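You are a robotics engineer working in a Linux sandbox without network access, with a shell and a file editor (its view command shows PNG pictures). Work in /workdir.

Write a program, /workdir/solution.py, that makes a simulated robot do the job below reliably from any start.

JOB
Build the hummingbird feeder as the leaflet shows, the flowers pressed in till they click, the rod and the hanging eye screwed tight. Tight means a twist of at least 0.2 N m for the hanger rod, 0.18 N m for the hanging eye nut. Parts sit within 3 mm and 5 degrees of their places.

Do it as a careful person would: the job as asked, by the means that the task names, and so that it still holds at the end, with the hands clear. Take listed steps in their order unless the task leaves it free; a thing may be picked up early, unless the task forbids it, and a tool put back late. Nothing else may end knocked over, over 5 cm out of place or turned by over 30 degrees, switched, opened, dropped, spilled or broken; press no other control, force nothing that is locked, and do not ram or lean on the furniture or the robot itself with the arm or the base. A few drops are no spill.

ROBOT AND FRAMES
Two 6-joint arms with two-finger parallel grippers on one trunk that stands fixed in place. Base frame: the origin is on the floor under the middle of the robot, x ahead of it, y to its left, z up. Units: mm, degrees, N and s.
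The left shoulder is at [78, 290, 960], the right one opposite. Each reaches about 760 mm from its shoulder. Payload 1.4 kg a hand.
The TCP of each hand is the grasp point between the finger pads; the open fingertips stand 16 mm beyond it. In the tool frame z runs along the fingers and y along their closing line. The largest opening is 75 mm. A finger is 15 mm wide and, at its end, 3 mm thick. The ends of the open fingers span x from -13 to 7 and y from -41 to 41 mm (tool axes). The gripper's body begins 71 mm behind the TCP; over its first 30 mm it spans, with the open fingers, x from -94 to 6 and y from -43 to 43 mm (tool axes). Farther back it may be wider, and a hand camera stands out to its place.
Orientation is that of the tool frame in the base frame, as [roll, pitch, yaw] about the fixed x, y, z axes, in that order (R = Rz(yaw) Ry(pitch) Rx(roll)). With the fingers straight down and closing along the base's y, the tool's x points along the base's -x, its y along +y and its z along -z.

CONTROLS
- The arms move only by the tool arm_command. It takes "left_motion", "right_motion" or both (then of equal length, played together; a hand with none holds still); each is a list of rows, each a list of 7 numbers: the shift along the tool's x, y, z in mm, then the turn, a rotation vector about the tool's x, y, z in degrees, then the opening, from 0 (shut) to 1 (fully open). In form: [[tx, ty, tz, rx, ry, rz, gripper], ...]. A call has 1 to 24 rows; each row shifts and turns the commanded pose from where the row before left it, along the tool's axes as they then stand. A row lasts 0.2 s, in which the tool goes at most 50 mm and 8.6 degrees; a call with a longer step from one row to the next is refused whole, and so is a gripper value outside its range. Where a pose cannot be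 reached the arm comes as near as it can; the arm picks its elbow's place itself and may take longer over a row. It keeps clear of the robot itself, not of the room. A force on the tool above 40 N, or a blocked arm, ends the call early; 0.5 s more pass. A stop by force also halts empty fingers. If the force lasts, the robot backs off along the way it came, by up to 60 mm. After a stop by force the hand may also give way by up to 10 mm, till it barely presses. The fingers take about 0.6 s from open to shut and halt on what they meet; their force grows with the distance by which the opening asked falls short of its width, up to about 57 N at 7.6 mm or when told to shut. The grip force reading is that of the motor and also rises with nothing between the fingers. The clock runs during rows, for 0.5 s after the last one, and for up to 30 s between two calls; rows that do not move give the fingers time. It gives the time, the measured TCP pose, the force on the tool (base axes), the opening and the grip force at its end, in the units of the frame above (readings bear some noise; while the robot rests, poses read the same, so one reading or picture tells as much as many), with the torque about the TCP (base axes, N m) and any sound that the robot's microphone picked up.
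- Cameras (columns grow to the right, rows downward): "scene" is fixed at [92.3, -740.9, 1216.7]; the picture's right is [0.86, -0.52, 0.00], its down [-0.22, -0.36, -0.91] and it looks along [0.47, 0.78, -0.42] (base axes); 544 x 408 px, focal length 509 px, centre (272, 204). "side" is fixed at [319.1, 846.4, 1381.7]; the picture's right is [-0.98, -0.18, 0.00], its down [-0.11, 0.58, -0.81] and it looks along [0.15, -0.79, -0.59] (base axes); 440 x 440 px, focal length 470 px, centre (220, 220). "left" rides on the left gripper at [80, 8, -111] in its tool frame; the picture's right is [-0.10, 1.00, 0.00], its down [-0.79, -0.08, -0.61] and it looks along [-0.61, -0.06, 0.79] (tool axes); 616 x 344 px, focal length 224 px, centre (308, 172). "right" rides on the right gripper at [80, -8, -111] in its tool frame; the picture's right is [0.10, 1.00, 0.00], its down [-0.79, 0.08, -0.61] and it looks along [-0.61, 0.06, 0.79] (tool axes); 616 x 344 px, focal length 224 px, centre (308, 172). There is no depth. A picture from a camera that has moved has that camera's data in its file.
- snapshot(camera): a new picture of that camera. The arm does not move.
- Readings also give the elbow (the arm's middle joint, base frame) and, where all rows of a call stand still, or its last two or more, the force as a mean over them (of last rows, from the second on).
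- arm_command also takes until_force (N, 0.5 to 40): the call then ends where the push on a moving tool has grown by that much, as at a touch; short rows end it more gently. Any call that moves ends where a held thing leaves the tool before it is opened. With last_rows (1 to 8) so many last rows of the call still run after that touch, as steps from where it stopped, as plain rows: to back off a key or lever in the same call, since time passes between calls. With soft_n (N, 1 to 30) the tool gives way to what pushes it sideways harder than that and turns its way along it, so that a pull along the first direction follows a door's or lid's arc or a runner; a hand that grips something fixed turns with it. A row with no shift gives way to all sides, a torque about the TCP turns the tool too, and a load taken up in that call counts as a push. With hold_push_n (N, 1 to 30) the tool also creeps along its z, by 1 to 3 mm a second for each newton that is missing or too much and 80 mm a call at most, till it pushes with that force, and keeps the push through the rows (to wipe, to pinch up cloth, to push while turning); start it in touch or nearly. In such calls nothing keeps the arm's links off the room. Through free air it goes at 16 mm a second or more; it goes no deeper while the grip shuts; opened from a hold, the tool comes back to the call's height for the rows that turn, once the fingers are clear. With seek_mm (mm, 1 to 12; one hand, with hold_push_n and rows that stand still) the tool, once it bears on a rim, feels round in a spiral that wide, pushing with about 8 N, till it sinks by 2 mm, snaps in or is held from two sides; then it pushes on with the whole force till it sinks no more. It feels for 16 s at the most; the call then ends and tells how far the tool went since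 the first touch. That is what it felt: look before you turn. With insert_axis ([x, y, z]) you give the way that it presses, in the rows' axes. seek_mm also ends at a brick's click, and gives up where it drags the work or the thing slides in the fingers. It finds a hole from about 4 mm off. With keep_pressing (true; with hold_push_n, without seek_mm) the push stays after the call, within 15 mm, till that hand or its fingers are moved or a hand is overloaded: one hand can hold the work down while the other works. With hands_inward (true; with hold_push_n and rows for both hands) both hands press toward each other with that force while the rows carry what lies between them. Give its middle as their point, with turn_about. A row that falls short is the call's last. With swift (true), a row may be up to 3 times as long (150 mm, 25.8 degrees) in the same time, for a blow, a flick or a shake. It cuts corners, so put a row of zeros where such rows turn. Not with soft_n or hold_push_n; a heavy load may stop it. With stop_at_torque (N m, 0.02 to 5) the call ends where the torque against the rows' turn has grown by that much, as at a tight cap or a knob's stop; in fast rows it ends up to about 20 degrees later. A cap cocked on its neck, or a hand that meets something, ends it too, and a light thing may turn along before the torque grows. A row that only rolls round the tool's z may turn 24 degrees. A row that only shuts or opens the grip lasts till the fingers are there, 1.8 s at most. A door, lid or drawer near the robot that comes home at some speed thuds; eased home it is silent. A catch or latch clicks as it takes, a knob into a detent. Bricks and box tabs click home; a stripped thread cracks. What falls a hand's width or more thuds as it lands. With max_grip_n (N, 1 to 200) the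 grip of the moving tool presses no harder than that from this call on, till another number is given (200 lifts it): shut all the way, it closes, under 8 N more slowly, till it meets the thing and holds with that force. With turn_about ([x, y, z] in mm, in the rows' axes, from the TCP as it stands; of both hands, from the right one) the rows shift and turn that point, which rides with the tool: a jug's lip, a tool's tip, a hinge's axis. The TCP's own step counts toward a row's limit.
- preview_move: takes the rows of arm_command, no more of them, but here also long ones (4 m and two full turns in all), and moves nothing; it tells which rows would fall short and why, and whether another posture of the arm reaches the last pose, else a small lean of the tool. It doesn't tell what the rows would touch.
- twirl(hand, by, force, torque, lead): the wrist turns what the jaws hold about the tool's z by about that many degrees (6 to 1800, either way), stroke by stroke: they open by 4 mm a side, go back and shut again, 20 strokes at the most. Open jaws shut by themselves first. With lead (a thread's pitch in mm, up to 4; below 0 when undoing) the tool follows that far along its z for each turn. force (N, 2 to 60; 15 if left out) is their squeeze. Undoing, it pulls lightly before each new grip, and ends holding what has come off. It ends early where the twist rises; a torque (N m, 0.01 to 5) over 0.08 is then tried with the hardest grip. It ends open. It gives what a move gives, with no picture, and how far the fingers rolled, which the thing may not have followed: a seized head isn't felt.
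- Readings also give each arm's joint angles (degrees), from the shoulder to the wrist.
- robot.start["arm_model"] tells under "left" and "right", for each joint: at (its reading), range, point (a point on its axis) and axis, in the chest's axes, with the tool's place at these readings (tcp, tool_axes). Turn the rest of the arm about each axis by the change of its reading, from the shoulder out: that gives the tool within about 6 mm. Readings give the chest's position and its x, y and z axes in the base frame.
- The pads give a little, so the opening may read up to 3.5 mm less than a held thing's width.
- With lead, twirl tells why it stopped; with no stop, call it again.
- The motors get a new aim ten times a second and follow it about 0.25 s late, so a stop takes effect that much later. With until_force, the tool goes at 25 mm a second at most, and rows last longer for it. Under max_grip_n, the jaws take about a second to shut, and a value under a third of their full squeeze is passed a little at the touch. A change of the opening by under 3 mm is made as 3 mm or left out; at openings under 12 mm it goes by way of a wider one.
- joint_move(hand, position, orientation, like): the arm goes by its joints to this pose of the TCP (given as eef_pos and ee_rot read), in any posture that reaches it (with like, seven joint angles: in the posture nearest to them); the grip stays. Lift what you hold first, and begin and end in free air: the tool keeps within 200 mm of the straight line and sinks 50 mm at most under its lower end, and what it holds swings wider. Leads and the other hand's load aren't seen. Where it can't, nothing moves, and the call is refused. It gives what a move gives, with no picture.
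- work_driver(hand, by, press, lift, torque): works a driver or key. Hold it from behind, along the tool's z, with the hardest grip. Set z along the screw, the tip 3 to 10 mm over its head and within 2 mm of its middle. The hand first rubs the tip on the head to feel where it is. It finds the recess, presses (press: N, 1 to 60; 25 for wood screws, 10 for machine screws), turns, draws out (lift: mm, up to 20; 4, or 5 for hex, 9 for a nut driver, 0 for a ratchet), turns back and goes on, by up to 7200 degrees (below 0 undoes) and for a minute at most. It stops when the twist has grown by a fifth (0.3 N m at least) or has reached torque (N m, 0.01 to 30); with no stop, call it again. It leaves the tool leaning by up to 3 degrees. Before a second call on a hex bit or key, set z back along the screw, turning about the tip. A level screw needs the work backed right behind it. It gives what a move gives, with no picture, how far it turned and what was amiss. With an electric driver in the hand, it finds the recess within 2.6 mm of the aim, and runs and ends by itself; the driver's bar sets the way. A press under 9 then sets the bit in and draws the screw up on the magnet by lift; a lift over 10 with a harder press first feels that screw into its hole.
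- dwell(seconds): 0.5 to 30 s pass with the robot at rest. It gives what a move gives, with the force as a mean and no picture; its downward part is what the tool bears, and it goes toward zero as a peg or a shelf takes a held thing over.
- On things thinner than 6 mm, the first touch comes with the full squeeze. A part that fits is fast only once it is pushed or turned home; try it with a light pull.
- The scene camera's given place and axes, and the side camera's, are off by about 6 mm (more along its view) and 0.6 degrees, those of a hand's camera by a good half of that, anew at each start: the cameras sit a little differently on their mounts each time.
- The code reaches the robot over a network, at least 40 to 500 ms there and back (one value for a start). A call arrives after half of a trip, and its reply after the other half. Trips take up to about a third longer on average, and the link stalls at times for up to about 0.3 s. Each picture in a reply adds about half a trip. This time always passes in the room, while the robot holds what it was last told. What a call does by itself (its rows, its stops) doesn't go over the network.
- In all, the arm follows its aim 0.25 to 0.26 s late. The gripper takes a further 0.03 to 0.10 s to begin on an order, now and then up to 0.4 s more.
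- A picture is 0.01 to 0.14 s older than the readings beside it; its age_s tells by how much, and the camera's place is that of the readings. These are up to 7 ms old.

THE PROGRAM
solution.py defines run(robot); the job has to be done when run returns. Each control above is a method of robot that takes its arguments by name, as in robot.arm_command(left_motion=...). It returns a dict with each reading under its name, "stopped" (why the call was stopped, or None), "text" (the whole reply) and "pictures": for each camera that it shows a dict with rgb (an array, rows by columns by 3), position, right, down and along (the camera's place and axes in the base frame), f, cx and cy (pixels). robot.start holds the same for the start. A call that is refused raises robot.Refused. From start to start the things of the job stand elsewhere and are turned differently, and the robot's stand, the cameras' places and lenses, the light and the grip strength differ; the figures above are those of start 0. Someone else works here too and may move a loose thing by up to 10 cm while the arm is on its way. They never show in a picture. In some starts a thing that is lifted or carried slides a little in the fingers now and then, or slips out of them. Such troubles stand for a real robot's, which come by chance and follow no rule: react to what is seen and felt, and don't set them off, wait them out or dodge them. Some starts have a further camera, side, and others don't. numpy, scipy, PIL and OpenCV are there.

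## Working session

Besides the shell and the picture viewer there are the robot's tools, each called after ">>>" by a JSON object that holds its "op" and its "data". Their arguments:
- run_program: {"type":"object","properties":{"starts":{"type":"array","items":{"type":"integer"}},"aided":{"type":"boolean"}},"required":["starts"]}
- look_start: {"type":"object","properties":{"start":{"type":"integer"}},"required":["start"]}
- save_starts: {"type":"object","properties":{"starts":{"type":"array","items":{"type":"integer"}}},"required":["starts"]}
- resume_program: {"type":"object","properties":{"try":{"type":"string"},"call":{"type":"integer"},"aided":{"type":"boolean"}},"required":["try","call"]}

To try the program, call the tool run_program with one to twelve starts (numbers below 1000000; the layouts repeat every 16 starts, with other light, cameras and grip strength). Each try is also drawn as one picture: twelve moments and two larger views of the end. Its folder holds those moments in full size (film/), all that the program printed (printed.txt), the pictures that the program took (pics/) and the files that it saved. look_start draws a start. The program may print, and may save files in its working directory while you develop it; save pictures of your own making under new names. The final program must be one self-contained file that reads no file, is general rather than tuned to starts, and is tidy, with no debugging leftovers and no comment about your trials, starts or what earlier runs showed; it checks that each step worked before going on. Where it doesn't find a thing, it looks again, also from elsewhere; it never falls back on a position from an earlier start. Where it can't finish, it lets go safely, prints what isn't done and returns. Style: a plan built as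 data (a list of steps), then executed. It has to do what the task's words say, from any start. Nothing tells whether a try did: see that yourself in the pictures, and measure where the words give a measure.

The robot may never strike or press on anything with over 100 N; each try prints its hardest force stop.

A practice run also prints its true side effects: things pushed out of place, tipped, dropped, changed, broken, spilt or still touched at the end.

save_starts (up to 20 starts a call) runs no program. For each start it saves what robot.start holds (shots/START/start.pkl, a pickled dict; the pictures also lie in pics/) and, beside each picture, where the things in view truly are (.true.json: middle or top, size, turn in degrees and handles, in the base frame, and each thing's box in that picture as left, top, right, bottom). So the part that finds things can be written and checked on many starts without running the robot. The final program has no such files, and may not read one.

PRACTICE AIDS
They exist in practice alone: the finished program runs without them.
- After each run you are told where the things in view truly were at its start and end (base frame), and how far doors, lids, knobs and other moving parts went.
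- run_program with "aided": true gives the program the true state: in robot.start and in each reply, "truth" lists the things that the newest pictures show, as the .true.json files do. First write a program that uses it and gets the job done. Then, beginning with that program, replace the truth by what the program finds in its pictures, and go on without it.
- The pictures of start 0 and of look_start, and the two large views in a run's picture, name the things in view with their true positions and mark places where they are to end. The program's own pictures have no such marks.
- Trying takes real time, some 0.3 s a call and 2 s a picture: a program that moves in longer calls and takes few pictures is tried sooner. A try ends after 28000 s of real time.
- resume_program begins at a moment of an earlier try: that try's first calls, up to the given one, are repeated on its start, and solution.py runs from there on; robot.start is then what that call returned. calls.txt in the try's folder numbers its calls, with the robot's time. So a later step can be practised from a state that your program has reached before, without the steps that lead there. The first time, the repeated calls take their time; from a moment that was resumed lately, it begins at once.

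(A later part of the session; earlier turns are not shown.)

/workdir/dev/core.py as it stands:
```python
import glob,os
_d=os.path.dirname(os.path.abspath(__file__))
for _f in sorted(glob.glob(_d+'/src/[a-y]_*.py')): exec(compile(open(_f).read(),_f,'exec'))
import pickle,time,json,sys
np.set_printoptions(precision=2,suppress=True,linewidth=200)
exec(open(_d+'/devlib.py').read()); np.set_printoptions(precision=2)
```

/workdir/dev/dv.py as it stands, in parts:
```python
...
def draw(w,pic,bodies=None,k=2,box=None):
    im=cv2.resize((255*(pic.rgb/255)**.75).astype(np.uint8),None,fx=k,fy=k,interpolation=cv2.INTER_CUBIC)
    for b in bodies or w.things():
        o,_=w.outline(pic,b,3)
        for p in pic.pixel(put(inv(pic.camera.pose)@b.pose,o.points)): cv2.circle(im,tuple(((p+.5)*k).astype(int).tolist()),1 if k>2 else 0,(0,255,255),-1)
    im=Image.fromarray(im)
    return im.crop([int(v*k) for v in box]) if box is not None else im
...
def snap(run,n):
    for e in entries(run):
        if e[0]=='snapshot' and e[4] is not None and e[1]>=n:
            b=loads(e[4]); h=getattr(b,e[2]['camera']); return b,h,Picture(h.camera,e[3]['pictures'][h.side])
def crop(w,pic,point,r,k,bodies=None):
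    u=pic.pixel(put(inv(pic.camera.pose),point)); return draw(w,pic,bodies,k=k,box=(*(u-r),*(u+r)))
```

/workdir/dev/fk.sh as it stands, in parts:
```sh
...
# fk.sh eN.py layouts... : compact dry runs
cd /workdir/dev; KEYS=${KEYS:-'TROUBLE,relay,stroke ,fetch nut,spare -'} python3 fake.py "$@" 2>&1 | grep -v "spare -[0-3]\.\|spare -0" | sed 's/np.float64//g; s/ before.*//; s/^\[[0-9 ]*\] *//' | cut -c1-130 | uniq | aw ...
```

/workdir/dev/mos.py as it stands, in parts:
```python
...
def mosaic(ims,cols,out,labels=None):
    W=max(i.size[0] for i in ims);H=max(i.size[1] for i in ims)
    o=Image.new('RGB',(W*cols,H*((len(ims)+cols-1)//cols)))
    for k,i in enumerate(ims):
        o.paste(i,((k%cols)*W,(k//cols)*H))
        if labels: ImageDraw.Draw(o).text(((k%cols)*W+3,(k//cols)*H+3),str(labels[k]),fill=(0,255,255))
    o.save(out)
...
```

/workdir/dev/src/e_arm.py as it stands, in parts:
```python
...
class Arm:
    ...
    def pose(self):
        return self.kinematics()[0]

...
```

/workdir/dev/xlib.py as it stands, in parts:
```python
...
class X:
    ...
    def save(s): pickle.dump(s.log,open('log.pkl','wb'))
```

```bash
cd /workdir/runs; sh() { awk -v a=$2 -v b=$3 '{n=substr($1,2)+0} n>=a && n<=b' 015_start$1/log.txt | grep -v "^\[[0-9 ]*\]       \." | sed 's/np.float64//g; s/  */ /g; s/ tilt 0\.0\b//g' | cut -c1-${4:-200}; }; sh 5 100 337 | sed 's/ | ring.*//'
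```

```text
[100 160] confirm rod 0.94 [462.1, -126.6, 747.4] 0.04
[100 160] fetch rod [461.9, -126.2, 746.9] ('left', (2.6), 38)
[109 176] took rod 5.0 [0.6, 0.4, -0.9, -0.4, -0.5, -0.2]
[115 183] aim 1.62 [2.0, -0.2, -0.8] tilt 0.98 ricoricoro
[118 186] aim -0.36 [1.6, -0.1, -0.7] tilt 1.09 ricoricoro
[121 188] aim 3.17 [-0.0, -0.2, -0.0] tilt 0.45 ricoricoro
[125 191] dipped -3.28 aside 2.0 tilt 1.11 TRUE basin [428, 220, 779] yaw -90 tilt 2
[129 197] refind 0.73 [16.3, 0.6, 0.5, 0.5, -0.7, -20.7]
[133 200] pull 90.0 before 7.89 after 7.81 rose 7.88 True TRUE basin [442, 223, 787] yaw -114 tilt 2
[139 207] released 0.69 8.05 0.22 1.92 True TRUE basin [442, 223, 778] yaw -114 tilt 0
[139 207] CHECKPOINT rod real 1107 cpu 30
[139 207] stroke left 0.0 97.5 -127.5
[152 235] stroked 6.66 along 0.53 [448.2, 212.0, 745.9] TRUE basin [443, 223, 778] yaw -115 tilt 0
[160 250] stroked 6.25 along 0.26 [447.6, 211.9, 745.9] TRUE basin [443, 223, 778] yaw -115 tilt 0
[168 265] stroked 5.45 along 3.08 [449.5, 212.8, 745.9] TRUE basin [444, 224, 778] yaw -118 tilt 0
[176 280] stroked 4.56 along 1.89 [449.2, 212.0, 745.9] TRUE basin [444, 222, 778] yaw -120 tilt 0
[184 296] stroked 4.15 along 0.41 [450.1, 211.6, 745.9] TRUE basin [445, 222, 778] yaw -121 tilt 0
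[192 311] stroked 3.54 along 2.27 [450.8, 213.3, 746.0] TRUE basin [446, 224, 778] yaw -123 tilt 0
[201 327] stroked 2.03 along 5.49 [452.7, 216.1, 746.0] TRUE basin [447, 228, 778] yaw -128 tilt 0
[210 344] stroked 1.38 along 2.84 [453.3, 218.1, 746.0] TRUE basin [448, 230, 778] yaw -131 tilt 0
[219 360] stroked 0.7 along 1.29 [453.5, 219.3, 746.0] TRUE basin [448, 231, 778] yaw -133 tilt 0
[228 378] stroked 0.14 along 35.13 [450.5, 217.0, 746.1] TRUE basin [445, 228, 778] yaw 103 tilt 0
[228 378] CHECKPOINT roddown real 2190 cpu 39
[232 383] probe 8 97.5 twist -0.64 T [-0.09, 0.07, -0.03] F [0.2, 0.8, 0.1] lag 0.1 22.5 basin [445, 228, 778] yaw 103 tilt 0 | rod [-1, 0, 127] yaw 133 tilt 0
[234 385] probe 8 97.5 twist -0.63 T [-0.16, 0.16, 0.01] F [1.6, 1.2, 2.1] lag 0.0 22.5 basin [445, 228, 778] yaw 103 tilt 0 | rod [-1, 0, 127] yaw 133 tilt 0
[236 387] probe 8 89.5 twist 0.52 T [0.04, 0.16, 0.18] F [-2.2, -0.3, 8.3] lag -359.1 22.5 basin [444, 226, 778] yaw 96 tilt 0 | rod [0, 0, 126] yaw 126 tilt 0
[238 389] probe 8 81.5 twist 0.28 T [-0.01, 0.01, 0.16] F [-2.9, 0.5, 6.9] lag 1.1 22.5 basin [446, 225, 778] yaw 89 tilt 0 | rod [0, 0, 126] yaw 119 tilt 0
[240 391] probe 8 73.5 twist 0.44 T [0.0, 0.01, 0.16] F [-3.7, -1.2, 8.1] lag 1.3 22.5 basin [444, 226, 778] yaw 81 tilt 0 | rod [0, 0, 126] yaw 111 tilt 0
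[242 393] probe 8 57.5 twist 0.36 T [-0.02, -0.06, 0.17] F [-3.6, -0.1, 7.5] lag 1.3 22.5 basin [445, 227, 778] yaw 65 tilt 0 | rod [0, 0, 126] yaw 95 tilt 0
[247 398] along 37.91156533405959 0.3163550003744149 basin [445, 227, 778] yaw 65 tilt 0
[249 400] probe 14 97.5 twist -1.19 T [-0.03, 0.04, -0.07] F [3.1, 0.9, 0.4] lag -0.3 22.5 basin [446, 227, 778] yaw 65 tilt 0 | rod [0, 0, 126] yaw 95 tilt 0
[251 402] probe 14 97.5 twist -1.15 T [-0.05, 0.26, -0.08] F [2.1, 0.8, 12.7] lag -0.2 22.5 basin [446, 227, 778] yaw 65 tilt 0 | rod [-1, 0, 126] yaw 95 tilt 0
[253 404] probe 14 89.5 twist 0.26 T [0.14, 0.15, 0.24] F [-1.7, 0.2, 13.9] lag -358.6 22.5 basin [447, 226, 778] yaw 61 tilt 0 | rod [0, 0, 126] yaw 89 tilt 0
[255 406] probe 14 81.5 twist 0.16 T [0.02, -0.12, 0.19] F [-1.5, -0.1, 12.4] lag 1.5 22.5 basin [447, 227, 778] yaw 53 tilt 0 | rod [0, 0, 126] yaw 81 tilt 0
[257 408] probe 14 73.5 twist 0.25 T [0.03, 0.07, 0.29] F [-2.1, -0.2, 14.5] lag 1.7 22.5 basin [448, 228, 778] yaw 46 tilt 0 | rod [0, 0, 126] yaw 73 tilt 0
[259 410] probe 14 57.5 twist 0.36 T [0.18, 0.11, 0.3] F [-2.8, 0.0, 14.5] lag 2.0 22.7 basin [448, 228, 778] yaw 31 tilt 0 | rod [0, 0, 126] yaw 58 tilt 0
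[264 414] along 35.44897026853228 -0.012626768461586835 basin [448, 228, 778] yaw 31 tilt 0
[267 418] probe 21 97.5 twist 0.07 T [-0.06, -0.13, 0.05] F [-4.1, -0.4, -0.1] lag -0.1 22.5 basin [448, 228, 778] yaw 30 tilt 0 | rod [0, 0, 126] yaw 57 tilt 0
[269 420] probe 21 97.5 twist -0.16 T [0.18, -0.33, 0.12] F [-3.6, -1.8, 20.5] lag -0.1 22.5 basin [448, 228, 778] yaw 30 tilt 0 | rod [1, 0, 126] yaw 57 tilt 0
[271 422] probe 21 89.5 twist 0.18 T [0.05, -0.11, 0.36] F [-2.5, -0.2, 21.3] lag -358.0 22.5 basin [451, 230, 778] yaw 25 tilt 0 | rod [0, 0, 126] yaw 51 tilt 0
[273 424] probe 21 81.5 twist 0.07 T [0.06, -0.07, 0.36] F [-2.9, 0.8, 21.7] lag 2.1 22.5 basin [452, 230, 778] yaw 19 tilt 0 | rod [0, 0, 126] yaw 44 tilt 0
[275 426] probe 21 73.5 twist 0.35 T [0.27, 0.3, 0.35] F [-0.4, 0.1, 21.1] lag 2.5 22.5 basin [452, 230, 778] yaw 12 tilt 0 | rod [0, 0, 126] yaw 36 tilt 0
[277 428] probe 21 57.5 twist -0.04 T [0.08, -0.13, 0.35] F [-4.2, 0.8, 21.7] lag 2.3 22.5 basin [454, 232, 778] yaw -4 tilt 0 | rod [0, 0, 126] yaw 20 tilt 0
[282 433] along 34.80071902847283 0.21561562463557493 basin [454, 232, 778] yaw -3 tilt 0
[286 438] probe 28 97.5 twist 0.05 T [-0.07, -0.09, 0.08] F [-1.2, -0.4, 0.0] lag -0.3 22.4 basin [454, 232, 778] yaw -3 tilt 0 | rod [0, 0, 126] yaw 20 tilt 0
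[288 440] probe 28 97.5 twist -0.26 T [-0.07, -0.42, 0.04] F [-3.3, 2.0, 25.5] lag -0.4 22.4 basin [454, 232, 778] yaw -3 tilt 0 | rod [0, 0, 126] yaw 20 tilt 0
[290 442] probe 28 89.5 twist 0.35 T [0.09, -0.06, 0.46] F [-2.7, -0.3, 26.0] lag -357.1 22.3 basin [455, 232, 778] yaw -5 tilt 0 | rod [0, 0, 126] yaw 17 tilt 0
[292 444] probe 28 81.5 twist 0.27 T [-0.01, -0.06, 0.44] F [-2.1, 0.0, 25.1] lag 2.4 22.1 basin [457, 232, 778] yaw -11 tilt 0 | rod [0, 0, 126] yaw 10 tilt 0
[294 446] probe 28 73.5 twist 0.17 T [0.06, -0.07, 0.44] F [-1.2, -1.7, 26.2] lag 2.9 22.3 basin [459, 232, 778] yaw -18 tilt 0 | rod [0, 0, 126] yaw 3 tilt 0
[296 449] probe 28 57.5 twist 0.18 T [0.16, 0.01, 0.51] F [-2.0, 0.9, 26.4] lag 3.4 22.3 basin [462, 234, 778] yaw -32 tilt 0 | rod [0, 0, 126] yaw -12 tilt 0
[301 453] along 29.7633943378913 0.1328891551182778 basin [460, 235, 778] yaw -32 tilt 0
[305 460] probe 30 67.5 twist 0.11 T [-0.01, -0.09, 0.02] F [-3.3, 0.9, -1.3] lag -0.1 22.5 basin [460, 235, 778] yaw -32 tilt 0 | rod [0, -1, 126] yaw -13 tilt 0
[307 462] probe 30 67.5 twist -0.12 T [-0.09, -0.17, 0.05] F [-2.8, 1.3, 27.0] lag -0.2 22.5 basin [460, 234, 778] yaw -32 tilt 0 | rod [0, 0, 126] yaw -13 tilt 0
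[309 464] probe 30 71.5 twist -1.44 T [-0.04, -0.04, -0.29] F [-0.7, -0.3, 25.7] lag -1.4 22.5 basin [460, 234, 778] yaw -32 tilt 0 | rod [0, 0, 126] yaw -10 tilt 0
[311 466] probe 30 75.5 twist -1.36 T [-0.06, 0.02, -0.34] F [0.5, 1.9, 24.8] lag -2.0 22.5 basin [461, 234, 778] yaw -31 tilt 0 | rod [0, 0, 126] yaw -7 tilt 0
[313 468] probe 30 79.5 twist -1.21 T [0.03, 0.03, -0.2] F [1.2, -0.3, 26.3] lag -1.2 22.5 basin [461, 234, 778] yaw -31 tilt 0 | rod [0, 0, 126] yaw -2 tilt 0
[315 469] probe 30 83.5 twist -0.96 T [-0.07, -0.01, -0.1] F [1.1, 1.8, 25.3] lag -0.8 22.5 basin [461, 234, 778] yaw -31 tilt 0 | rod [0, 0, 126] yaw 3 tilt 0
[317 471] probe 30 91.5 twist -1.00 T [0.06, -0.21, -0.06] F [-0.4, -0.7, 24.8] lag -0.6 22.4 basin [461, 234, 778] yaw -31 tilt 0 | rod [0, 0, 126] yaw 11 tilt 0
[322 475] along -2.228076579455461 -0.09544072220523958 basin [461, 234, 778] yaw -31 tilt 0
[324 477] probe 28 97.5 twist -1.10 T [0.06, 0.08, -0.05] F [4.0, 0.1, -0.3] lag -0.0 22.7 basin [461, 234, 778] yaw -31 tilt 0 | rod [0, 0, 126] yaw 11 tilt 0
[326 479] probe 28 97.5 twist -0.58 T [-0.08, 0.12, 0.01] F [1.1, -0.1, 23.8] lag 0.2 22.7 basin [461, 234, 778] yaw -31 tilt 0 | rod [0, 0, 126] yaw 11 tilt 0
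[328 481] probe 28 81.5 twist -0.06 T [0.05, -0.06, 0.32] F [-2.6, -0.1, 26.6] lag 1.8 22.7 basin [461, 234, 778] yaw -31 tilt 0 | rod [0, 0, 126] yaw -2 tilt 0
[330 484] probe 28 65.5 twist 0.06 T [0.01, -0.23, 0.41] F [-3.8, 0.6, 26.5] lag 2.3 22.5 basin [462, 235, 778] yaw -33 tilt 0 | rod [0, 0, 126] yaw -10 tilt 0
[332 486] probe 28 49.5 twist 0.05 T [0.08, 0.0, 0.47] F [-2.2, -0.1, 27.1] lag 3.3 22.3 basin [464, 236, 778] yaw -42 tilt 0 | rod [0, 0, 126] yaw -21 tilt 0
[337 491] along 12.226849261818757 0.11213589005467384 basin [464, 236, 778] yaw -43 tilt 0
[337 491] CHECKPOINT rodtight real 2973 cpu 45
```

```bash
cat > /workdir/dev/lg <<'E'
#!/bin/bash
# lg run_start from to [width] ; Q=1 shows quiet lines
awk -v a=$2 -v b=$3 '{n=substr($1,2)+0} n>=a && n<=b' /workdir/runs/${1%_*}_start${1#*_}/log.txt | if [ -z "$Q" ]; then grep -v "^\[[0-9 ]*\]       \."; else cat; fi | sed 's/np.float64//g; s/  */ /g; s/ tilt 0\.0\b//g; s/, /,/g; s/^\[\([0-9]*\) [0-9]*\]/\1/; s/ real [0-9]* cpu [0-9]*//' | cut -c1-${4:-170}
E
chmod +x /workdir/dev/lg; cd /workdir/dev; ./lg 015_4 82 311 | sed 's/TRUE.*basin/T basin/'; ./lg 015_4 312 403 | awk '/probe/{print $3,$4,$8,$10,"b",$17,"r",$NF,$(NF-2)} /along/{print $2,$3,$4}' | tr '\n' ';' | sed 's/along/\n&/g'; echo; Q=1 ./lg 015_4 403 425
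```

```text
82 released 0.79 1.27 1.03 0.09 True T basin [478,170,778] yaw -90 tilt 0 | ring [1,1,47] yaw -33 tilt 0
82 CHECKPOINT ring
84 confirm rod 0.92 [512.9,-208.7,744.7] 0.04
84 fetch rod [512.6,-208.6,744.5] ('right',(5.6),53)
92 took rod 5.1 [1.6,-0.3,-1.0,0.1,-0.4,-0.0]
99 aim 0.98 [1.7,3.0,-0.9] tilt 1.4 ricororo
102 aim 1.27 [1.9,3.5,-1.0] tilt 1.32 ricororo
105 aim 1.03 [0.8,2.4,-0.6] tilt 2.24 ricororo
108 aim 1.06 [-1.3,0.1,0.2] tilt 1.03 ricororo
111 aim 0.35 [-1.3,0.6,0.1] tilt 1.23 ricororo
114 aim 0.59 [0.4,1.7,-0.4] tilt 0.62 ricororo
118 dipped -0.54 aside 1.86 tilt 0.69 T basin [478,170,778] yaw -90 tilt 0 | ring [1,1,47] yaw -33 tilt 0 | rod [-2,3,138] yaw -30 tilt 1
121 aim 2.24 [8.5,-7.0,-0.3] tilt 0.47 ricobaroro
124 aim 7.0 [1.2,0.2,-0.2] tilt 0.44 baroro
127 refind 0.71 [-8.3,8.3,0.1,-0.1,-0.1,-0.0]
127 aim 7.86 [-9.1,9.2,0.1] tilt 0.45 ricororo
130 aim 3.79 [4.2,-5.0,0.1] tilt 0.26 ricobaroro
133 aim 4.19 [-7.6,5.8,0.4] tilt 0.61 ricororo
136 aim 5.63 [-3.8,3.0,0.2] tilt 0.31 ricororo
140 dipped 0.83 aside 5.12 tilt 1.88 T basin [478,170,778] yaw -90 tilt 0 | ring [1,1,47] yaw -33 tilt 0 | rod [4,-1,138] yaw -30 tilt 1
143 aim 0.48 [7.8,-4.8,-0.6] tilt 1.05 ricobaroro
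146 aim 1.32 [-2.8,2.7,0.1] tilt 0.87 baroro
149 aim 2.38 [0.1,0.9,-0.2] tilt 1.38 baroro
152 refind 0.67 [-9.3,8.9,0.3,-0.1,-0.1,-0.3]
152 aim 3.66 [-8.8,8.2,0.3] tilt 2.16 ricororo
155 aim 3.42 [8.8,-6.6,-0.4] tilt 0.61 ricobaroro
158 aim 3.08 [-7.4,7.1,0.2] tilt 0.96 ricororo
162 dipped 1.07 aside 3.04 tilt 1.25 T basin [478,170,778] yaw -90 tilt 0 | ring [1,1,47] yaw -33 tilt 0 | rod [8,-4,138] yaw -28 tilt 2
165 aim 1.35 [-5.7,6.5,-0.1] tilt 1.12 ricororo
168 aim 1.72 [1.8,-1.9,-0.0] tilt 1.18 ricobaroro
171 aim 1.7 [-2.7,6.5,-0.6] tilt 1.62 ricororo
174 aim 1.22 [5.4,-1.0,-0.8] tilt 1.1 ricobaroro
177 aim 2.84 [-8.2,8.5,0.1] tilt 0.25 ricororo
180 aim 3.28 [-3.1,2.6,0.1] tilt 0.07 ricororo
184 dipped -0.15 aside 4.55 tilt 0.59 T basin [478,170,778] yaw -90 tilt 0 | ring [1,1,47] yaw -33 tilt 0 | rod [4,-3,138] yaw -30 tilt 1
187 aim 2.8 [-0.9,2.2,-0.2] tilt 1.25 ricororo
190 aim 5.52 [1.1,0.3,-0.3] tilt 1.13 ricororo
193 aim 6.19 [0.1,0.4,-0.1] tilt 0.7 ricororo
197 dipped -3.59 aside 0.68 tilt 0.98 T basin [478,170,779] yaw -90 tilt 1 | ring [1,1,48] yaw -33 tilt 1 | rod [2,1,135] yaw -30 tilt 1
205 pull 67.5 before 8.27 after 7.93 rose 0.75 True T basin [476,168,780] yaw -99 tilt 2 | ring [2,0,48] yaw -42 tilt 2 | rod [3,0,135] yaw -97 tilt 2
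211 released 0.89 7.74 0.39 1.35 True T basin [480,170,778] yaw -101 tilt 0 | ring [1,1,47] yaw -44 tilt 0 | rod [0,0,134] yaw -97 tilt 0
211 CHECKPOINT rod
211 stroke left 7.5 97.5 -127.5
224 stroked 6.44 along 0.31 [475.8,182.1,744.8] T basin [481,170,778] yaw -101 tilt 0 | ring [1,1,47] yaw -44 tilt 0 | rod [0,0,133] yaw 37 tilt 0
235 stroked 5.41 along 0.31 [475.7,182.6,744.9] T basin [481,170,778] yaw -101 tilt 0 | ring [1,1,47] yaw -44 tilt 0 | rod [0,0,132] yaw 173 tilt 0
245 stroked 4.7 along 0.3 [475.4,182.6,744.9] T basin [481,170,778] yaw -102 tilt 0 | ring [0,0,47] yaw -44 tilt 0 | rod [0,0,131] yaw -52 tilt 0
256 stroked 3.73 along 0.07 [475.3,182.7,745.0] T basin [481,170,778] yaw -102 tilt 0 | ring [0,0,47] yaw -45 tilt 0 | rod [0,0,131] yaw 84 tilt 0
265 stroked 2.83 along 0.27 [474.8,182.4,745.0] T basin [480,170,778] yaw -102 tilt 0 | ring [1,0,47] yaw -45 tilt 0 | rod [0,0,130] yaw -141 tilt 0
275 stroked 2.2 along 0.06 [473.7,182.3,745.0] T basin [479,170,778] yaw -102 tilt 0 | ring [1,0,47] yaw -45 tilt 0 | rod [0,0,129] yaw -5 tilt 0
284 stroked 1.63 along 0.91 [472.4,181.3,745.0] T basin [478,169,778] yaw -104 tilt 0 | ring [1,0,47] yaw -46 tilt 0 | rod [0,0,128] yaw 130 tilt 0
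293 stroked 0.86 along 0.28 [470.9,180.9,745.0] T basin [476,169,778] yaw -104 tilt 0 | ring [2,0,47] yaw -46 tilt 0 | rod [0,0,128] yaw -94 tilt 0
302 stroked -0.21 along 1.67 [469.5,179.9,745.0] T basin [475,168,778] yaw -105 tilt 0 | ring [1,0,47] yaw -48 tilt 0 | rod [0,0,127] yaw 41 tilt 0
311 stroked 0.21 along 47.09 [465.2,181.7,744.9] T basin [471,169,778] yaw 118 tilt 0 | ring [0,0,47] yaw 175 tilt 0 | rod [0,0,126] yaw 177 tilt 0
311 CHECKPOINT roddown
8 97.5 [0.01,-0.19,0.05] [-1.4,0.2,3.4] b 118 r 0 177;8 97.5 [0.0,-0.26,0.03] [-0.2,-0.8,8.9] b 118 r 0 177;8 89.5 [-0.01,0.05,0.21] [-2.7,0.7,7.6] b 112 r 0 170;8 81.5 [0.0,0.01,0.22] [-2.3,-0.3,7.1] b 104 r 0 162;8 73.5 [0.01,0.07,0.21] [-2.6,-0.1,7.6] b 96 r 0 154;8 57.5 [0.06,0.01,0.23] [-2.4,1.2,8.4] b 81 r 0 138;
along 38.06313889635475 -0.11584441987645278;14 97.5 [-0.07,-0.09,-0.02] [-2.3,2.1,-1.0] b 81 r 0 138;14 97.5 [-0.02,-0.22,-0.06] [-2.9,1.2,13.8] b 81 r 0 138;14 89.5 [0.05,0.1,0.31] [-1.2,0.7,15.2] b 75 r 0 132;14 81.5 [0.09,0.05,0.3] [-1.7,-0.4,15.3] b 68 r 0 124;14 73.5 [0.09,-0.11,0.28] [-3.1,0.2,14.0] b 61 r 0 116;14 57.5 [0.04,0.0,0.31] [-2.4,-0.9,13.9] b 46 r 0 101;
along 35.577328051995764 -0.7004101755717329;21 97.5 [-0.03,-0.09,-0.02] [3.1,-0.4,-1.1] b 46 r 0 101;21 97.5 [0.06,0.2,-0.12] [3.7,-0.1,16.7] b 46 r 0 101;21 89.5 [0.12,0.26,0.36] [-1.1,0.0,21.0] b 45 r 0 99;21 81.5 [0.02,-0.08,0.33] [-2.8,0.4,20.9] b 39 r 0 92;21 73.5 [-0.01,-0.22,0.32] [-1.5,1.3,21.1] b 32 r 0 84;21 57.5 [-0.1,-0.28,0.36] [-2.7,1.6,21.6] b 17 r 0 69;
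along 30.3389247622191 -0.5573078084370309;30 67.5 [-0.05,-0.04,0.08] [-3.6,2.9,-0.2] b 17 r 0 68;30 67.5 [0.01,-0.03,0.1] [-2.1,0.1,26.8] b 16 r 0 68;30 71.5 [0.09,0.06,-0.34] [2.9,-0.8,24.4] b 17 r 0 70;30 75.5 [0.07,-0.13,-0.31] [0.3,-0.3,29.1] b 17 r 0 74;30 79.5 [0.12,0.04,-0.2] [2.7,-1.5,23.7] b 17 r 0 79;30 83.5 [0.15,0.08,-0.11] [2.7,-1.0,24.8] b 18 r 0 83;30 91.5 [0.17,-0.1,-0.08] [1.2,-0.3,23.1] b 18 r 0 91;
along -2.1624609192056283 -0.25469728950315584;21 97.5 [0.03,0.11,0.0] [-0.4,-0.4,1.5] b 18 r 0 91;21 97.5 [0.04,0.17,-0.1] [0.9,0.5,21.4] b 18 r 0 91;21 81.5 [-0.01,-0.15,0.22] [-2.1,0.1,20.9] b 18 r 0 77;21 65.5 [0.11,-0.03,0.41] [-1.4,0.1,20.4] b 9 r 0 62;21 49.5 [0.07,-0.07,0.32] [-1.5,0.7,21.0] b -6 r 0 46;
along 24.163970365393794 -0.472151390290378;
403 along 24.163970365393794 -0.472151390290378 basin [468,175,778] yaw -6 tilt 0 | ring [-1,0,47] yaw 49 tilt 0 | rod [0,0,126] yaw 46 tilt 0
403 CHECKPOINT rodtight
406 . move left [605.7,371.3,861.5] 35.0 spare 2.0
408 confirm roof 0.97 [649.5,381.2,744.9] 0.02
408 . study left flower 0.69
408 fetch roof [649.4,381.2,744.9] ('left',(2.8),30)
408 . move left [618.9,373.0,831.8] 29.97 spare 6.73
410 . study left roof 0.98
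412 . study left roof 0.96
418 . study left roof 0.91
418 took roof 27.2 [-0.1,0.2,-1.1,-0.1,0.5,0.1]
418 . move right [344.3,39.7,1109.9] 45.0 spare 55.0
419 . move left [456.6,188.8,1001.2] 29.8 spare 2.0
422 . study left ring 0.0
422 . study left cover 0.0
422 . study left rod 0.0
422 . study left basin 0.0
422 . study right ring 0.0
422 . study right cover 0.0
422 . study right rod 0.85
422 . study right basin 0.0
422 . study left roof 0.85
422 . study right roof 0.94
425 . study left ring 0.0
425 . study left cover 0.0
425 . study left rod 0.0
425 . study left basin 0.0
425 . study right ring 0.0
425 . study right cover 0.0
425 . study right rod 0.0
425 . study right basin 0.0
425 refind 0.0 [0.0,0.0,0.0,0.0,0.0,0.0]
425 refind 0.0 [0.0,0.0,0.0,0.0,0.0,0.0]
425 TROUBLE roof the basin is not where it was
```

```bash
cd /workdir/dev; cat mos.py; Q=1 ./lg 015_4 118 127 | tr '\n' ';'; cat > /tmp/a.py <<'E'
from dv import *
ims=[]
for n in (120,121,420,421):
    b,h,p=snap('015_start4',n); print(n,h.side,h.pose[:3,3]); ims.append(draw(b.world,p,k=1.3))
W,H=ims[0].size; M=Image.new('RGB',(2*W,2*H))
for i,im in enumerate(ims): M.paste(im,(i%2*W,i//2*H))
M.save('/tmp/c.png')
E
rm -f /tmp/c.png; python3 - < /tmp/a.py
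```

```text
import sys
from PIL import Image, ImageDraw
def mosaic(ims,cols,out,labels=None):
    W=max(i.size[0] for i in ims);H=max(i.size[1] for i in ims)
    o=Image.new('RGB',(W*cols,H*((len(ims)+cols-1)//cols)))
    for k,i in enumerate(ims):
        o.paste(i,((k%cols)*W,(k//cols)*H))
        if labels: ImageDraw.Draw(o).text(((k%cols)*W+3,(k//cols)*H+3),str(labels[k]),fill=(0,255,255))
    o.save(out)
def crops(lst,out,cols=3,size=420,flip=True):
    ims=[]
    for f,cx,cy,w in lst:
        i=Image.open(f).crop((cx-w//2,cy-w//2,cx+w//2,cy+w//2)).resize((size,size),Image.BICUBIC)
        ims.append(i.rotate(180) if flip else i)
    mosaic(ims,cols,out)
118 dipped -0.54 aside 1.86 tilt 0.69 TRUE basin [478,170,778] yaw -90 tilt 0 | ring [1,1,47] yaw -33 tilt 0 | rod [-2,3,138] yaw -30 tilt 1;121 . study right ring 0.0;121 . study right cover 0.0;121 . study right basin 0.0;121 . study left ring 0.65;121 . study left cover 0.74;121 . study left basin 0.38;121 . study right rod 0.68;121 . study left rod 0.85;121 aim 2.24 [8.5,-7.0,-0.3] tilt 0.47 ricobaroro;124 . study right ring 0.0;124 . study right cover 0.0;124 . study right basin 0.0;124 . study left ring 0.0;124 . study left cover 0.0;124 . study left basin 0.37;124 . study right rod 0.82;124 . study left rod 0.84;124 aim 7.0 [1.2,0.2,-0.2] tilt 0.44 baroro;125 . trim [0.0,0.0,0.0,-0.15,0.0,-0.33] [-0.04,-0.05,-0.02,-0.11,0.01,-0.4];127 . study right ring 0.0;127 . study right cover 0.0;127 . study right basin 0.0;127 . study left ring 0.0;127 . study left cover 0.0;127 . study left basin 0.0;127 refind 0.71 [-8.3,8.3,0.1,-0.1,-0.1,-0.0];127 . study right ring 0.0;127 . study right cover 0.0;127 . study right basin 0.0;127 . study left ring 0.68;127 . study left cover 0.75;127 . study left basin 0.0;127 . study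 right rod 0.8;127 . study left rod 0.82;127 aim 7.86 [-9.1,9.2,0.1] tilt 0.45 ricororo;120 right [474.92 182.7  921.17]
121 left [359.54 327.32 983.48]
420 left [454.53 190.02 993.27]
421 left [454.53 190.02 993.27]
```

View /tmp/c.png

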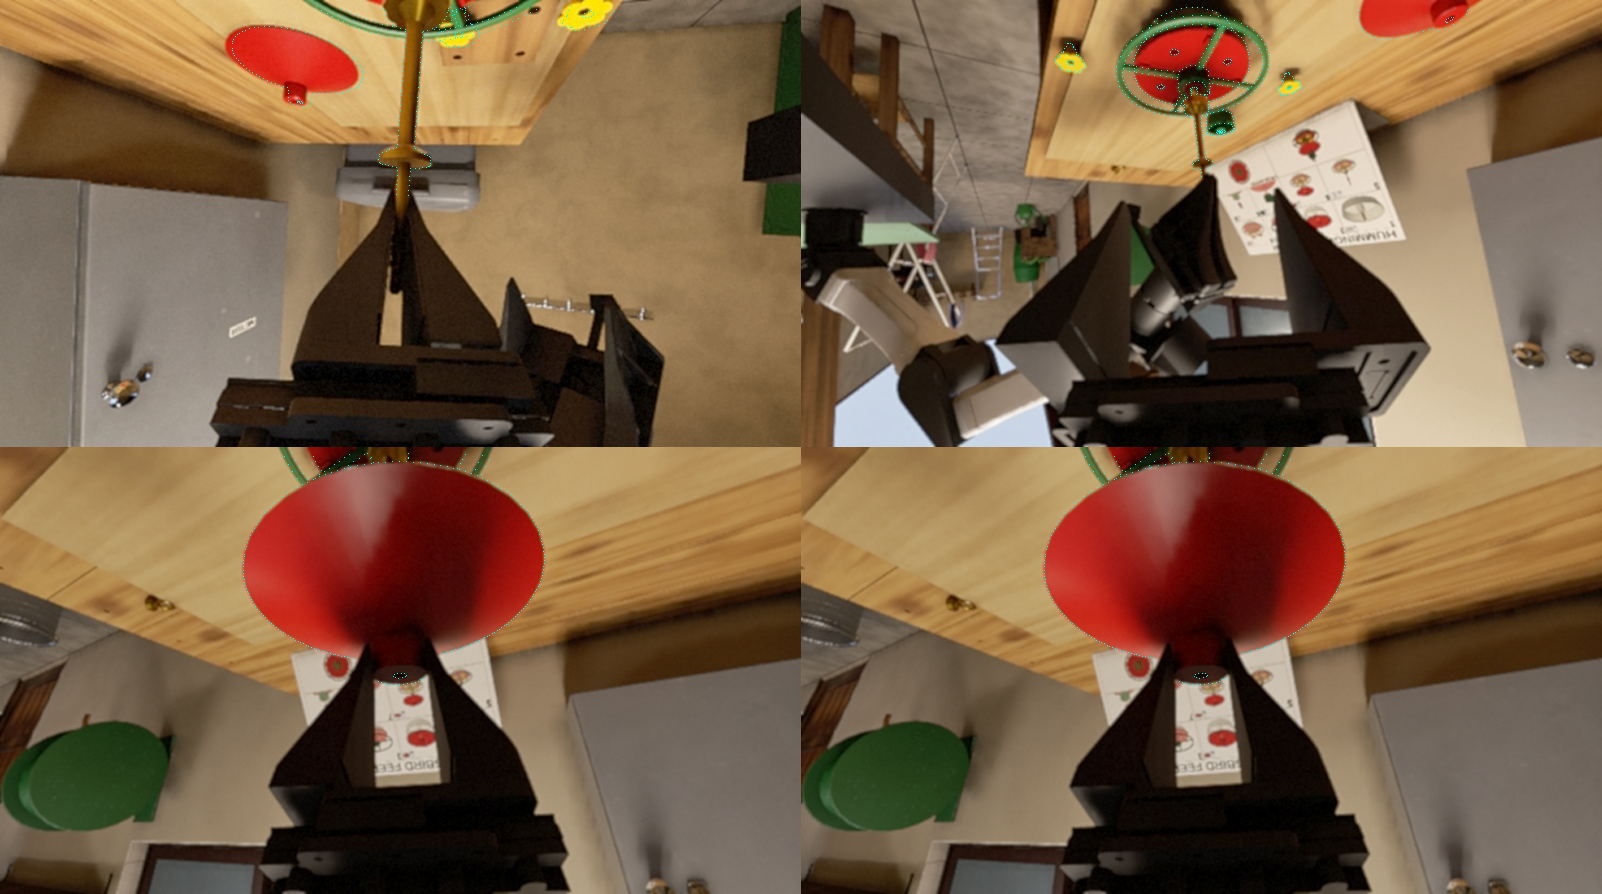

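```bash
cd /workdir/dev; cat >> dv.py <<'E'
def show(items,cols=2,k=1.0,around_=None,r=90):
    ims=[];lab=[]
    for run,n in items:
        b,h,p=snap(run.replace('_','_start'),n); lab.append(f'{run} {n} {h.side}')
        ims.append(crop(b.world,p,around_(b),r,k) if around_ else draw(b.world,p,k=k))
    mosaic(ims,cols,'/tmp/c.png',lab)
E
Q=1 ./lg 015_2 66 90 | tr '\n' ';'; echo; Q=1 ./lg 015_12 66 82 | tr '\n' ';'; cat > /tmp/a.py <<'E'
from dv import *
show([('015_4',422),('015_4',425),('015_2',84),('015_2',85),('015_12',77),('015_12',78)],k=1.2)
E
rm -f /tmp/c.png; python3 - < /tmp/a.py
```

```text
66 . study left cover 0.68;66 . study left basin 0.0;66 . study right cover 0.76;66 . study right basin 0.0;66 . study left ring 0.6;66 . study right ring 0.8;66 aim 3.83 [-3.4,0.2,1.4] tilt 1.43 cocoriri;67 . trim [0.0,-0.0,0.0,0.82,0.0,0.27] [-0.03,0.03,-0.04,0.59,0.13,0.29];69 . study left cover 0.69;69 . study left basin 0.0;69 . study right cover 0.77;69 . study right basin 0.0;69 . study left ring 0.58;69 . study right ring 0.72;69 aim 3.63 [-1.6,-0.5,0.6] tilt 1.47 cocoriri;70 . trim [0.0,0.0,0.0,0.38,-0.19,0.0] [-0.05,-0.01,0.0,0.0,-0.1,0.02];72 . study left cover 0.66;72 . study left basin 0.0;72 . study right cover 0.77;72 . study right basin 0.0;72 . study left ring 0.58;72 . study right ring 0.77;72 aim 3.71 [-1.6,-0.7,0.6] tilt 1.47 cocoriri;73 . trim [0.0,0.0,0.0,0.37,-0.25,0.0] [-0.02,0.05,-0.08,0.6,-0.18,0.07];75 . study left cover 0.71;75 . study left basin 0.0;75 . study right cover 0.8;75 . study right basin 0.0;75 regain ring 0.5 0.61 [-0.0,0.0,0.2,-0.1,-0.1,-0.1];75 . study left ring 0.61;75 . study right ring 0.76;75 aim 3.76 [0.5,-0.4,-0.2] tilt 1.49 cocoriri;78 . study left cover 0.48;78 . study left basin 0.0;78 . study right cover 0.72;78 . study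 right basin 0.0;78 regain ring 0.4 0.0 [0.0,0.0,0.0,0.0,0.0,0.0];78 . study left ring 0.4;78 . study right ring 0.79;79 dipped -5.93 aside 0.59 tilt 2.68 TRUE basin [472,198,778] yaw -156 tilt 0 | ring [0,1,58] yaw 149 tilt 2;80 lower 2.48 1.5;81 lower 1.11 1.27;85 . study left cover 0.77;85 . study left basin 0.0;85 . study right cover 0.65;85 . study right basin 0.44;86 released 0.78 3.18 5.0 0.1 False TRUE basin [472,198,778] yaw -156 tilt 0 | ring [0,0,47] yaw 150 tilt 0;86 TROUBLE ring the ring is not on its seat;88 . move left [330.0,370.0,1000.0] 0.0 spare 7.12;90 . study left ring 0.83;90 . study left basin 0.0;90 . study left cover 0.91;90 . study left roof 0.96;90 . study left flower 0.77;90 . study left flower 0.99;90 . move left [470.0,300.0,975.0] 12.0 spare 55.0;
66 . study left cover 0.79;66 . study left basin 0.0;66 . study right cover 0.83;66 . study right basin 0.0;66 . study left ring 0.65;66 . study right ring 0.8;69 . study left cover 0.7;69 . study left basin 0.0;69 . study right cover 0.72;69 . study right basin 0.0;69 . study left ring 0.6;69 . study right ring 0.67;69 aim 5.11 [-0.2,0.2,0.1] tilt 0.17 cocoriri;72 . study left cover 0.82;72 . study left basin 0.0;72 . study right cover 0.67;72 . study right basin 0.0;72 . study left ring 0.61;72 . study right ring 0.71;73 dipped -6.42 aside 0.25 tilt 1.69 TRUE basin [474,179,778] yaw -91 tilt 0 | ring [0,1,58] yaw -120 tilt 1;74 lower 0.83 1.28;78 . study left cover 0.86;78 . study left basin 0.0;78 . study right cover 0.63;78 . study right basin 0.4;79 released 0.65 2.18 5.94 0.1 False TRUE basin [475,179,778] yaw -91 tilt 0 | ring [0,1,47] yaw -120 tilt 0;79 TROUBLE ring the ring is not on its seat;81 . move left [330.0,370.0,1000.0] 0.0 spare 2.87;
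```

View /tmp/c.png

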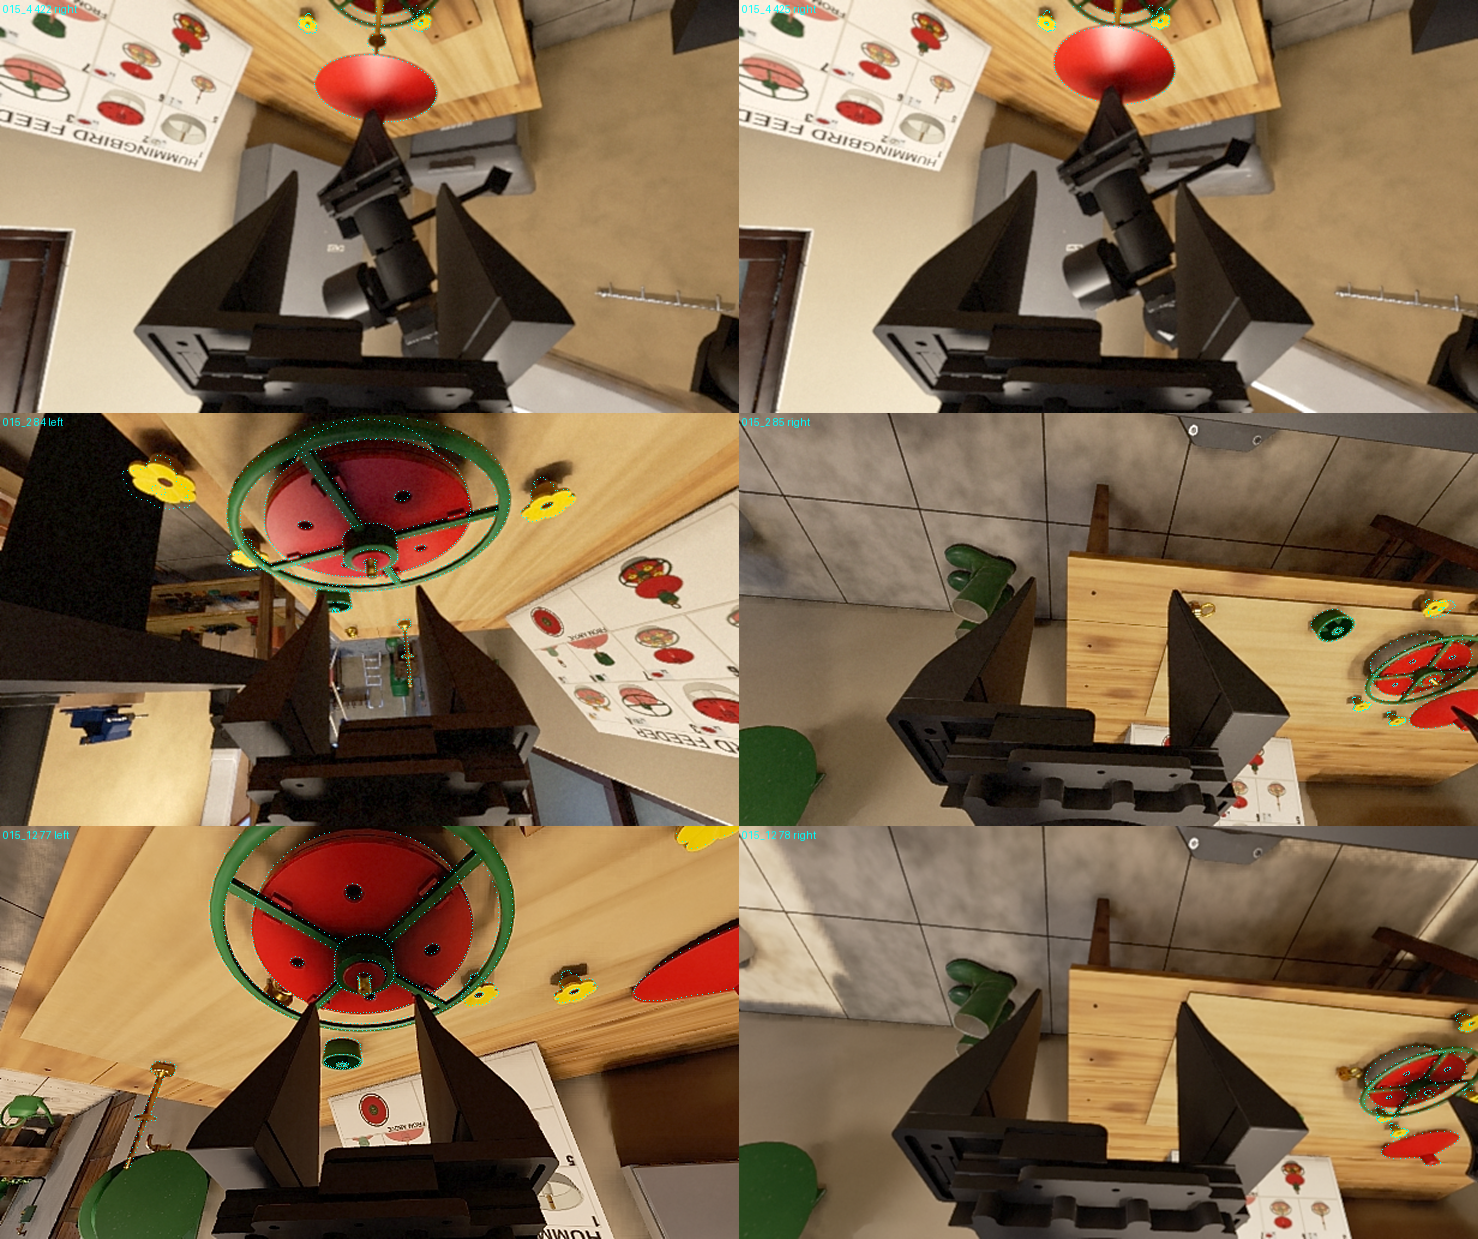

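```bash
cd /workdir/dev; cat ../runs/015_start*/log.txt | awk '/ study /{q=$NF; if(q>0){k=$(NF-1); b=int(q*10); c[k,b]++; K[k]=1}} END{for(k in K){printf "%s:",k; for(b=3;b<10;b++) printf " %d",c[k,b]; print ""}}'; ./lg 015_9 78 318 150 | sed 's/TRUE basin[^|]*|/T/' | grep -v "aim\|confirm"
```

```text
flower: 7 24 74 195 184 147 84
rod: 0 25 54 138 134 133 103
basin: 54 74 77 111 19 30 0
nut: 0 0 2 2 3 0 0
ring: 8 31 113 275 354 312 87
cup: 0 2 3 31 56 16 0
roof: 0 0 0 0 0 13 108
cover: 27 59 209 234 318 254 158
78 released 0.88 1.27 0.44 0.2 True T ring [0,-1,47] yaw -105 tilt 0
78 CHECKPOINT ring
80 fetch flower [664.9,-41.3,742.1] ('right',(5.1),45)
90 took flower 29.0 [-7.7,0.9,-1.1,-2.1,-1.3,0.1]
97 regain flower 0.54 0.65 [-1.1,-0.1,1.6,-0.6,-2.9,0.1]
97 regain flower 0.53 0.74 [1.0,-0.1,-0.9,0.1,2.7,0.2]
100 regain flower 0.0 0.0 [0.0,0.0,0.0,0.0,0.0,0.0]
103 regain flower 0.46 0.59 [5.2,-0.1,-6.2,0.3,19.9,-1.5]
106 regain flower 0.48 0.61 [3.0,0.4,-4.3,0.8,-0.1,0.7]
109 regain flower 0.51 0.9 [-0.3,-0.1,4.5,-1.9,-10.2,-0.4]
115 regain flower 0.5 0.0 [0.0,0.0,0.0,0.0,0.0,0.0]
116 dipped 0.27 aside 2.45 tilt 0.5 T flower [13,42,49] yaw 69 tilt 4
119 regain flower 0.54 0.74 [3.8,-0.2,0.3,0.8,2.9,-1.3]
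125 regain flower 0.52 0.0 [0.0,0.0,0.0,0.0,0.0,0.0]
128 regain flower 0.48 0.0 [0.0,0.0,0.0,0.0,0.0,0.0]
128 regain flower 0.53 0.76 [3.0,-0.0,-2.0,-0.3,6.4,-0.2]
129 dipped -1.47 aside 3.81 tilt 6.31 T flower [12,42,48] yaw 67 tilt 2
132 regain flower 0.43 0.0 [0.0,0.0,0.0,0.0,0.0,0.0]
138 regain flower 0.46 0.61 [1.3,-0.2,-1.5,0.8,-2.2,0.1]
141 regain flower 0.54 0.0 [0.0,0.0,0.0,0.0,0.0,0.0]
151 dipped -1.62 aside 1.75 tilt 2.33 T flower [11,43,47] yaw 71 tilt 4
154 regain flower 0.49 0.62 [-0.3,-0.2,0.4,1.9,-2.9,-0.1]
172 regain flower 0.54 0.72 [-3.6,0.3,4.8,-0.2,-2.3,0.0]
173 dipped -3.79 aside 2.26 tilt 4.09 T flower [10,42,45] yaw 78 tilt 7
174 lower 1.03 3.12
175 STOPPED stopped in row 4 (right hand): the arm was blocked (hand on something outside); the commanded pose is now the measured one
176 TROUBLE flower0 the flower does not click
181 regain flower 0.49 0.0 [0.0,0.0,0.0,0.0,0.0,0.0]
188 fetch flower [663.9,-52.7,742.6] ('right',(5.0),45)
197 took flower 29.0 [4.9,-0.6,2.2,1.8,-1.8,-0.1]
207 regain flower 0.55 0.65 [-1.9,0.5,2.7,-1.0,-1.8,-0.4]
208 dipped -6.81 aside 3.65 tilt 3.52 T flower [-1,44,43] yaw 94 tilt 3
223 regain flower 0.52 0.66 [1.3,-0.3,-0.2,1.2,4.4,0.4]
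230 dipped -4.55 aside 0.21 tilt 1.1 T flower [-7,42,45] yaw 98 tilt 2
231 press 14 [1.2,1.3,14.2] 803.08 
232 STOPPED stopped in row 4 (right hand): the arm was blocked; the commanded pose is now the measured one
233 TROUBLE flower0 the flower does not click
245 fetch flower [667.3,-44.3,742.6] ('right',(5.0),45)
255 took flower 29.0 [-5.8,-0.8,0.5,4.1,-2.8,-0.2]
259 regain flower 0.53 0.65 [5.4,-0.3,-7.2,-0.2,14.3,0.2]
262 regain flower 0.5 0.67 [3.9,0.6,-5.4,-0.7,0.0,-0.5]
265 regain flower 0.47 0.0 [0.0,0.0,0.0,0.0,0.0,0.0]
268 regain flower 0.48 0.0 [0.0,0.0,0.0,0.0,0.0,0.0]
268 regain flower 0.53 0.0 [0.0,0.0,0.0,0.0,0.0,0.0]
271 regain flower 0.49 0.0 [0.0,0.0,0.0,0.0,0.0,0.0]
271 regain flower 0.43 0.69 [2.0,-0.1,-6.3,0.4,11.6,-0.3]
274 regain flower 0.44 0.75 [-9.9,-0.0,7.5,-0.7,-22.5,1.2]
281 dipped 3.22 aside 13.54 tilt 7.45 T flower [-53,-4,50] yaw 47 tilt 5
284 regain flower 0.5 0.0 [0.0,0.0,0.0,0.0,0.0,-0.0]
284 regain flower 0.52 0.64 [2.5,-0.1,-6.3,-0.8,15.7,0.8]
287 regain flower 0.51 0.0 [0.0,0.0,0.0,0.0,0.0,0.0]
287 regain flower 0.39 0.0 [0.0,0.0,0.0,0.0,0.0,0.0]
290 regain flower 0.52 0.0 [0.0,0.0,0.0,0.0,0.0,0.0]
293 regain flower 0.55 0.0 [0.0,0.0,0.0,0.0,0.0,0.0]
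293 regain flower 0.45 0.81 [8.0,-0.0,-7.3,-0.8,24.6,-1.2]
294 dipped -1.97 aside 6.97 tilt 19.11 T flower [-37,-13,51] yaw 43 tilt 19
297 regain flower 0.0 0.72 [4.9,0.0,5.7,-0.7,-19.8,-0.2]
297 regain flower 0.39 0.69 [-15.1,-0.1,1.9,-0.8,-15.5,-1.4]
300 regain flower 0.43 0.0 [0.0,0.0,0.0,0.0,0.0,0.0]
303 regain flower 0.46 0.56 [1.9,-0.1,-4.1,0.6,28.8,-0.7]
306 regain flower 0.41 0.74 [15.9,0.6,1.8,-0.7,-1.9,-0.5]
306 regain flower 0.51 0.63 [-0.9,-0.1,-7.9,1.0,18.3,-0.1]
309 regain flower 0.0 0.71 [15.4,1.2,-2.4,0.6,-16.0,-1.0]
309 regain flower 0.0 0.0 [0.0,0.0,0.0,0.0,0.0,0.0]
312 regain flower 0.0 0.0 [0.0,0.0,0.0,0.0,0.0,0.0]
312 regain flower 0.0 0.0 [0.0,0.0,0.0,0.0,0.0,0.0]
315 regain flower 0.0 0.0 [0.0,0.0,0.0,0.0,0.0,0.0]
315 regain flower 0.0 0.0 [0.0,0.0,0.0,0.0,0.0,0.0]
316 dipped -6.9 aside 2.25 tilt 1.7 T flower [-23,-9,63] yaw 56 tilt 19
317 STOPPED stopped in row 4 (right hand): the arm was blocked; the commanded pose is now the measured one
318 TROUBLE flower0 the flower does not click
```

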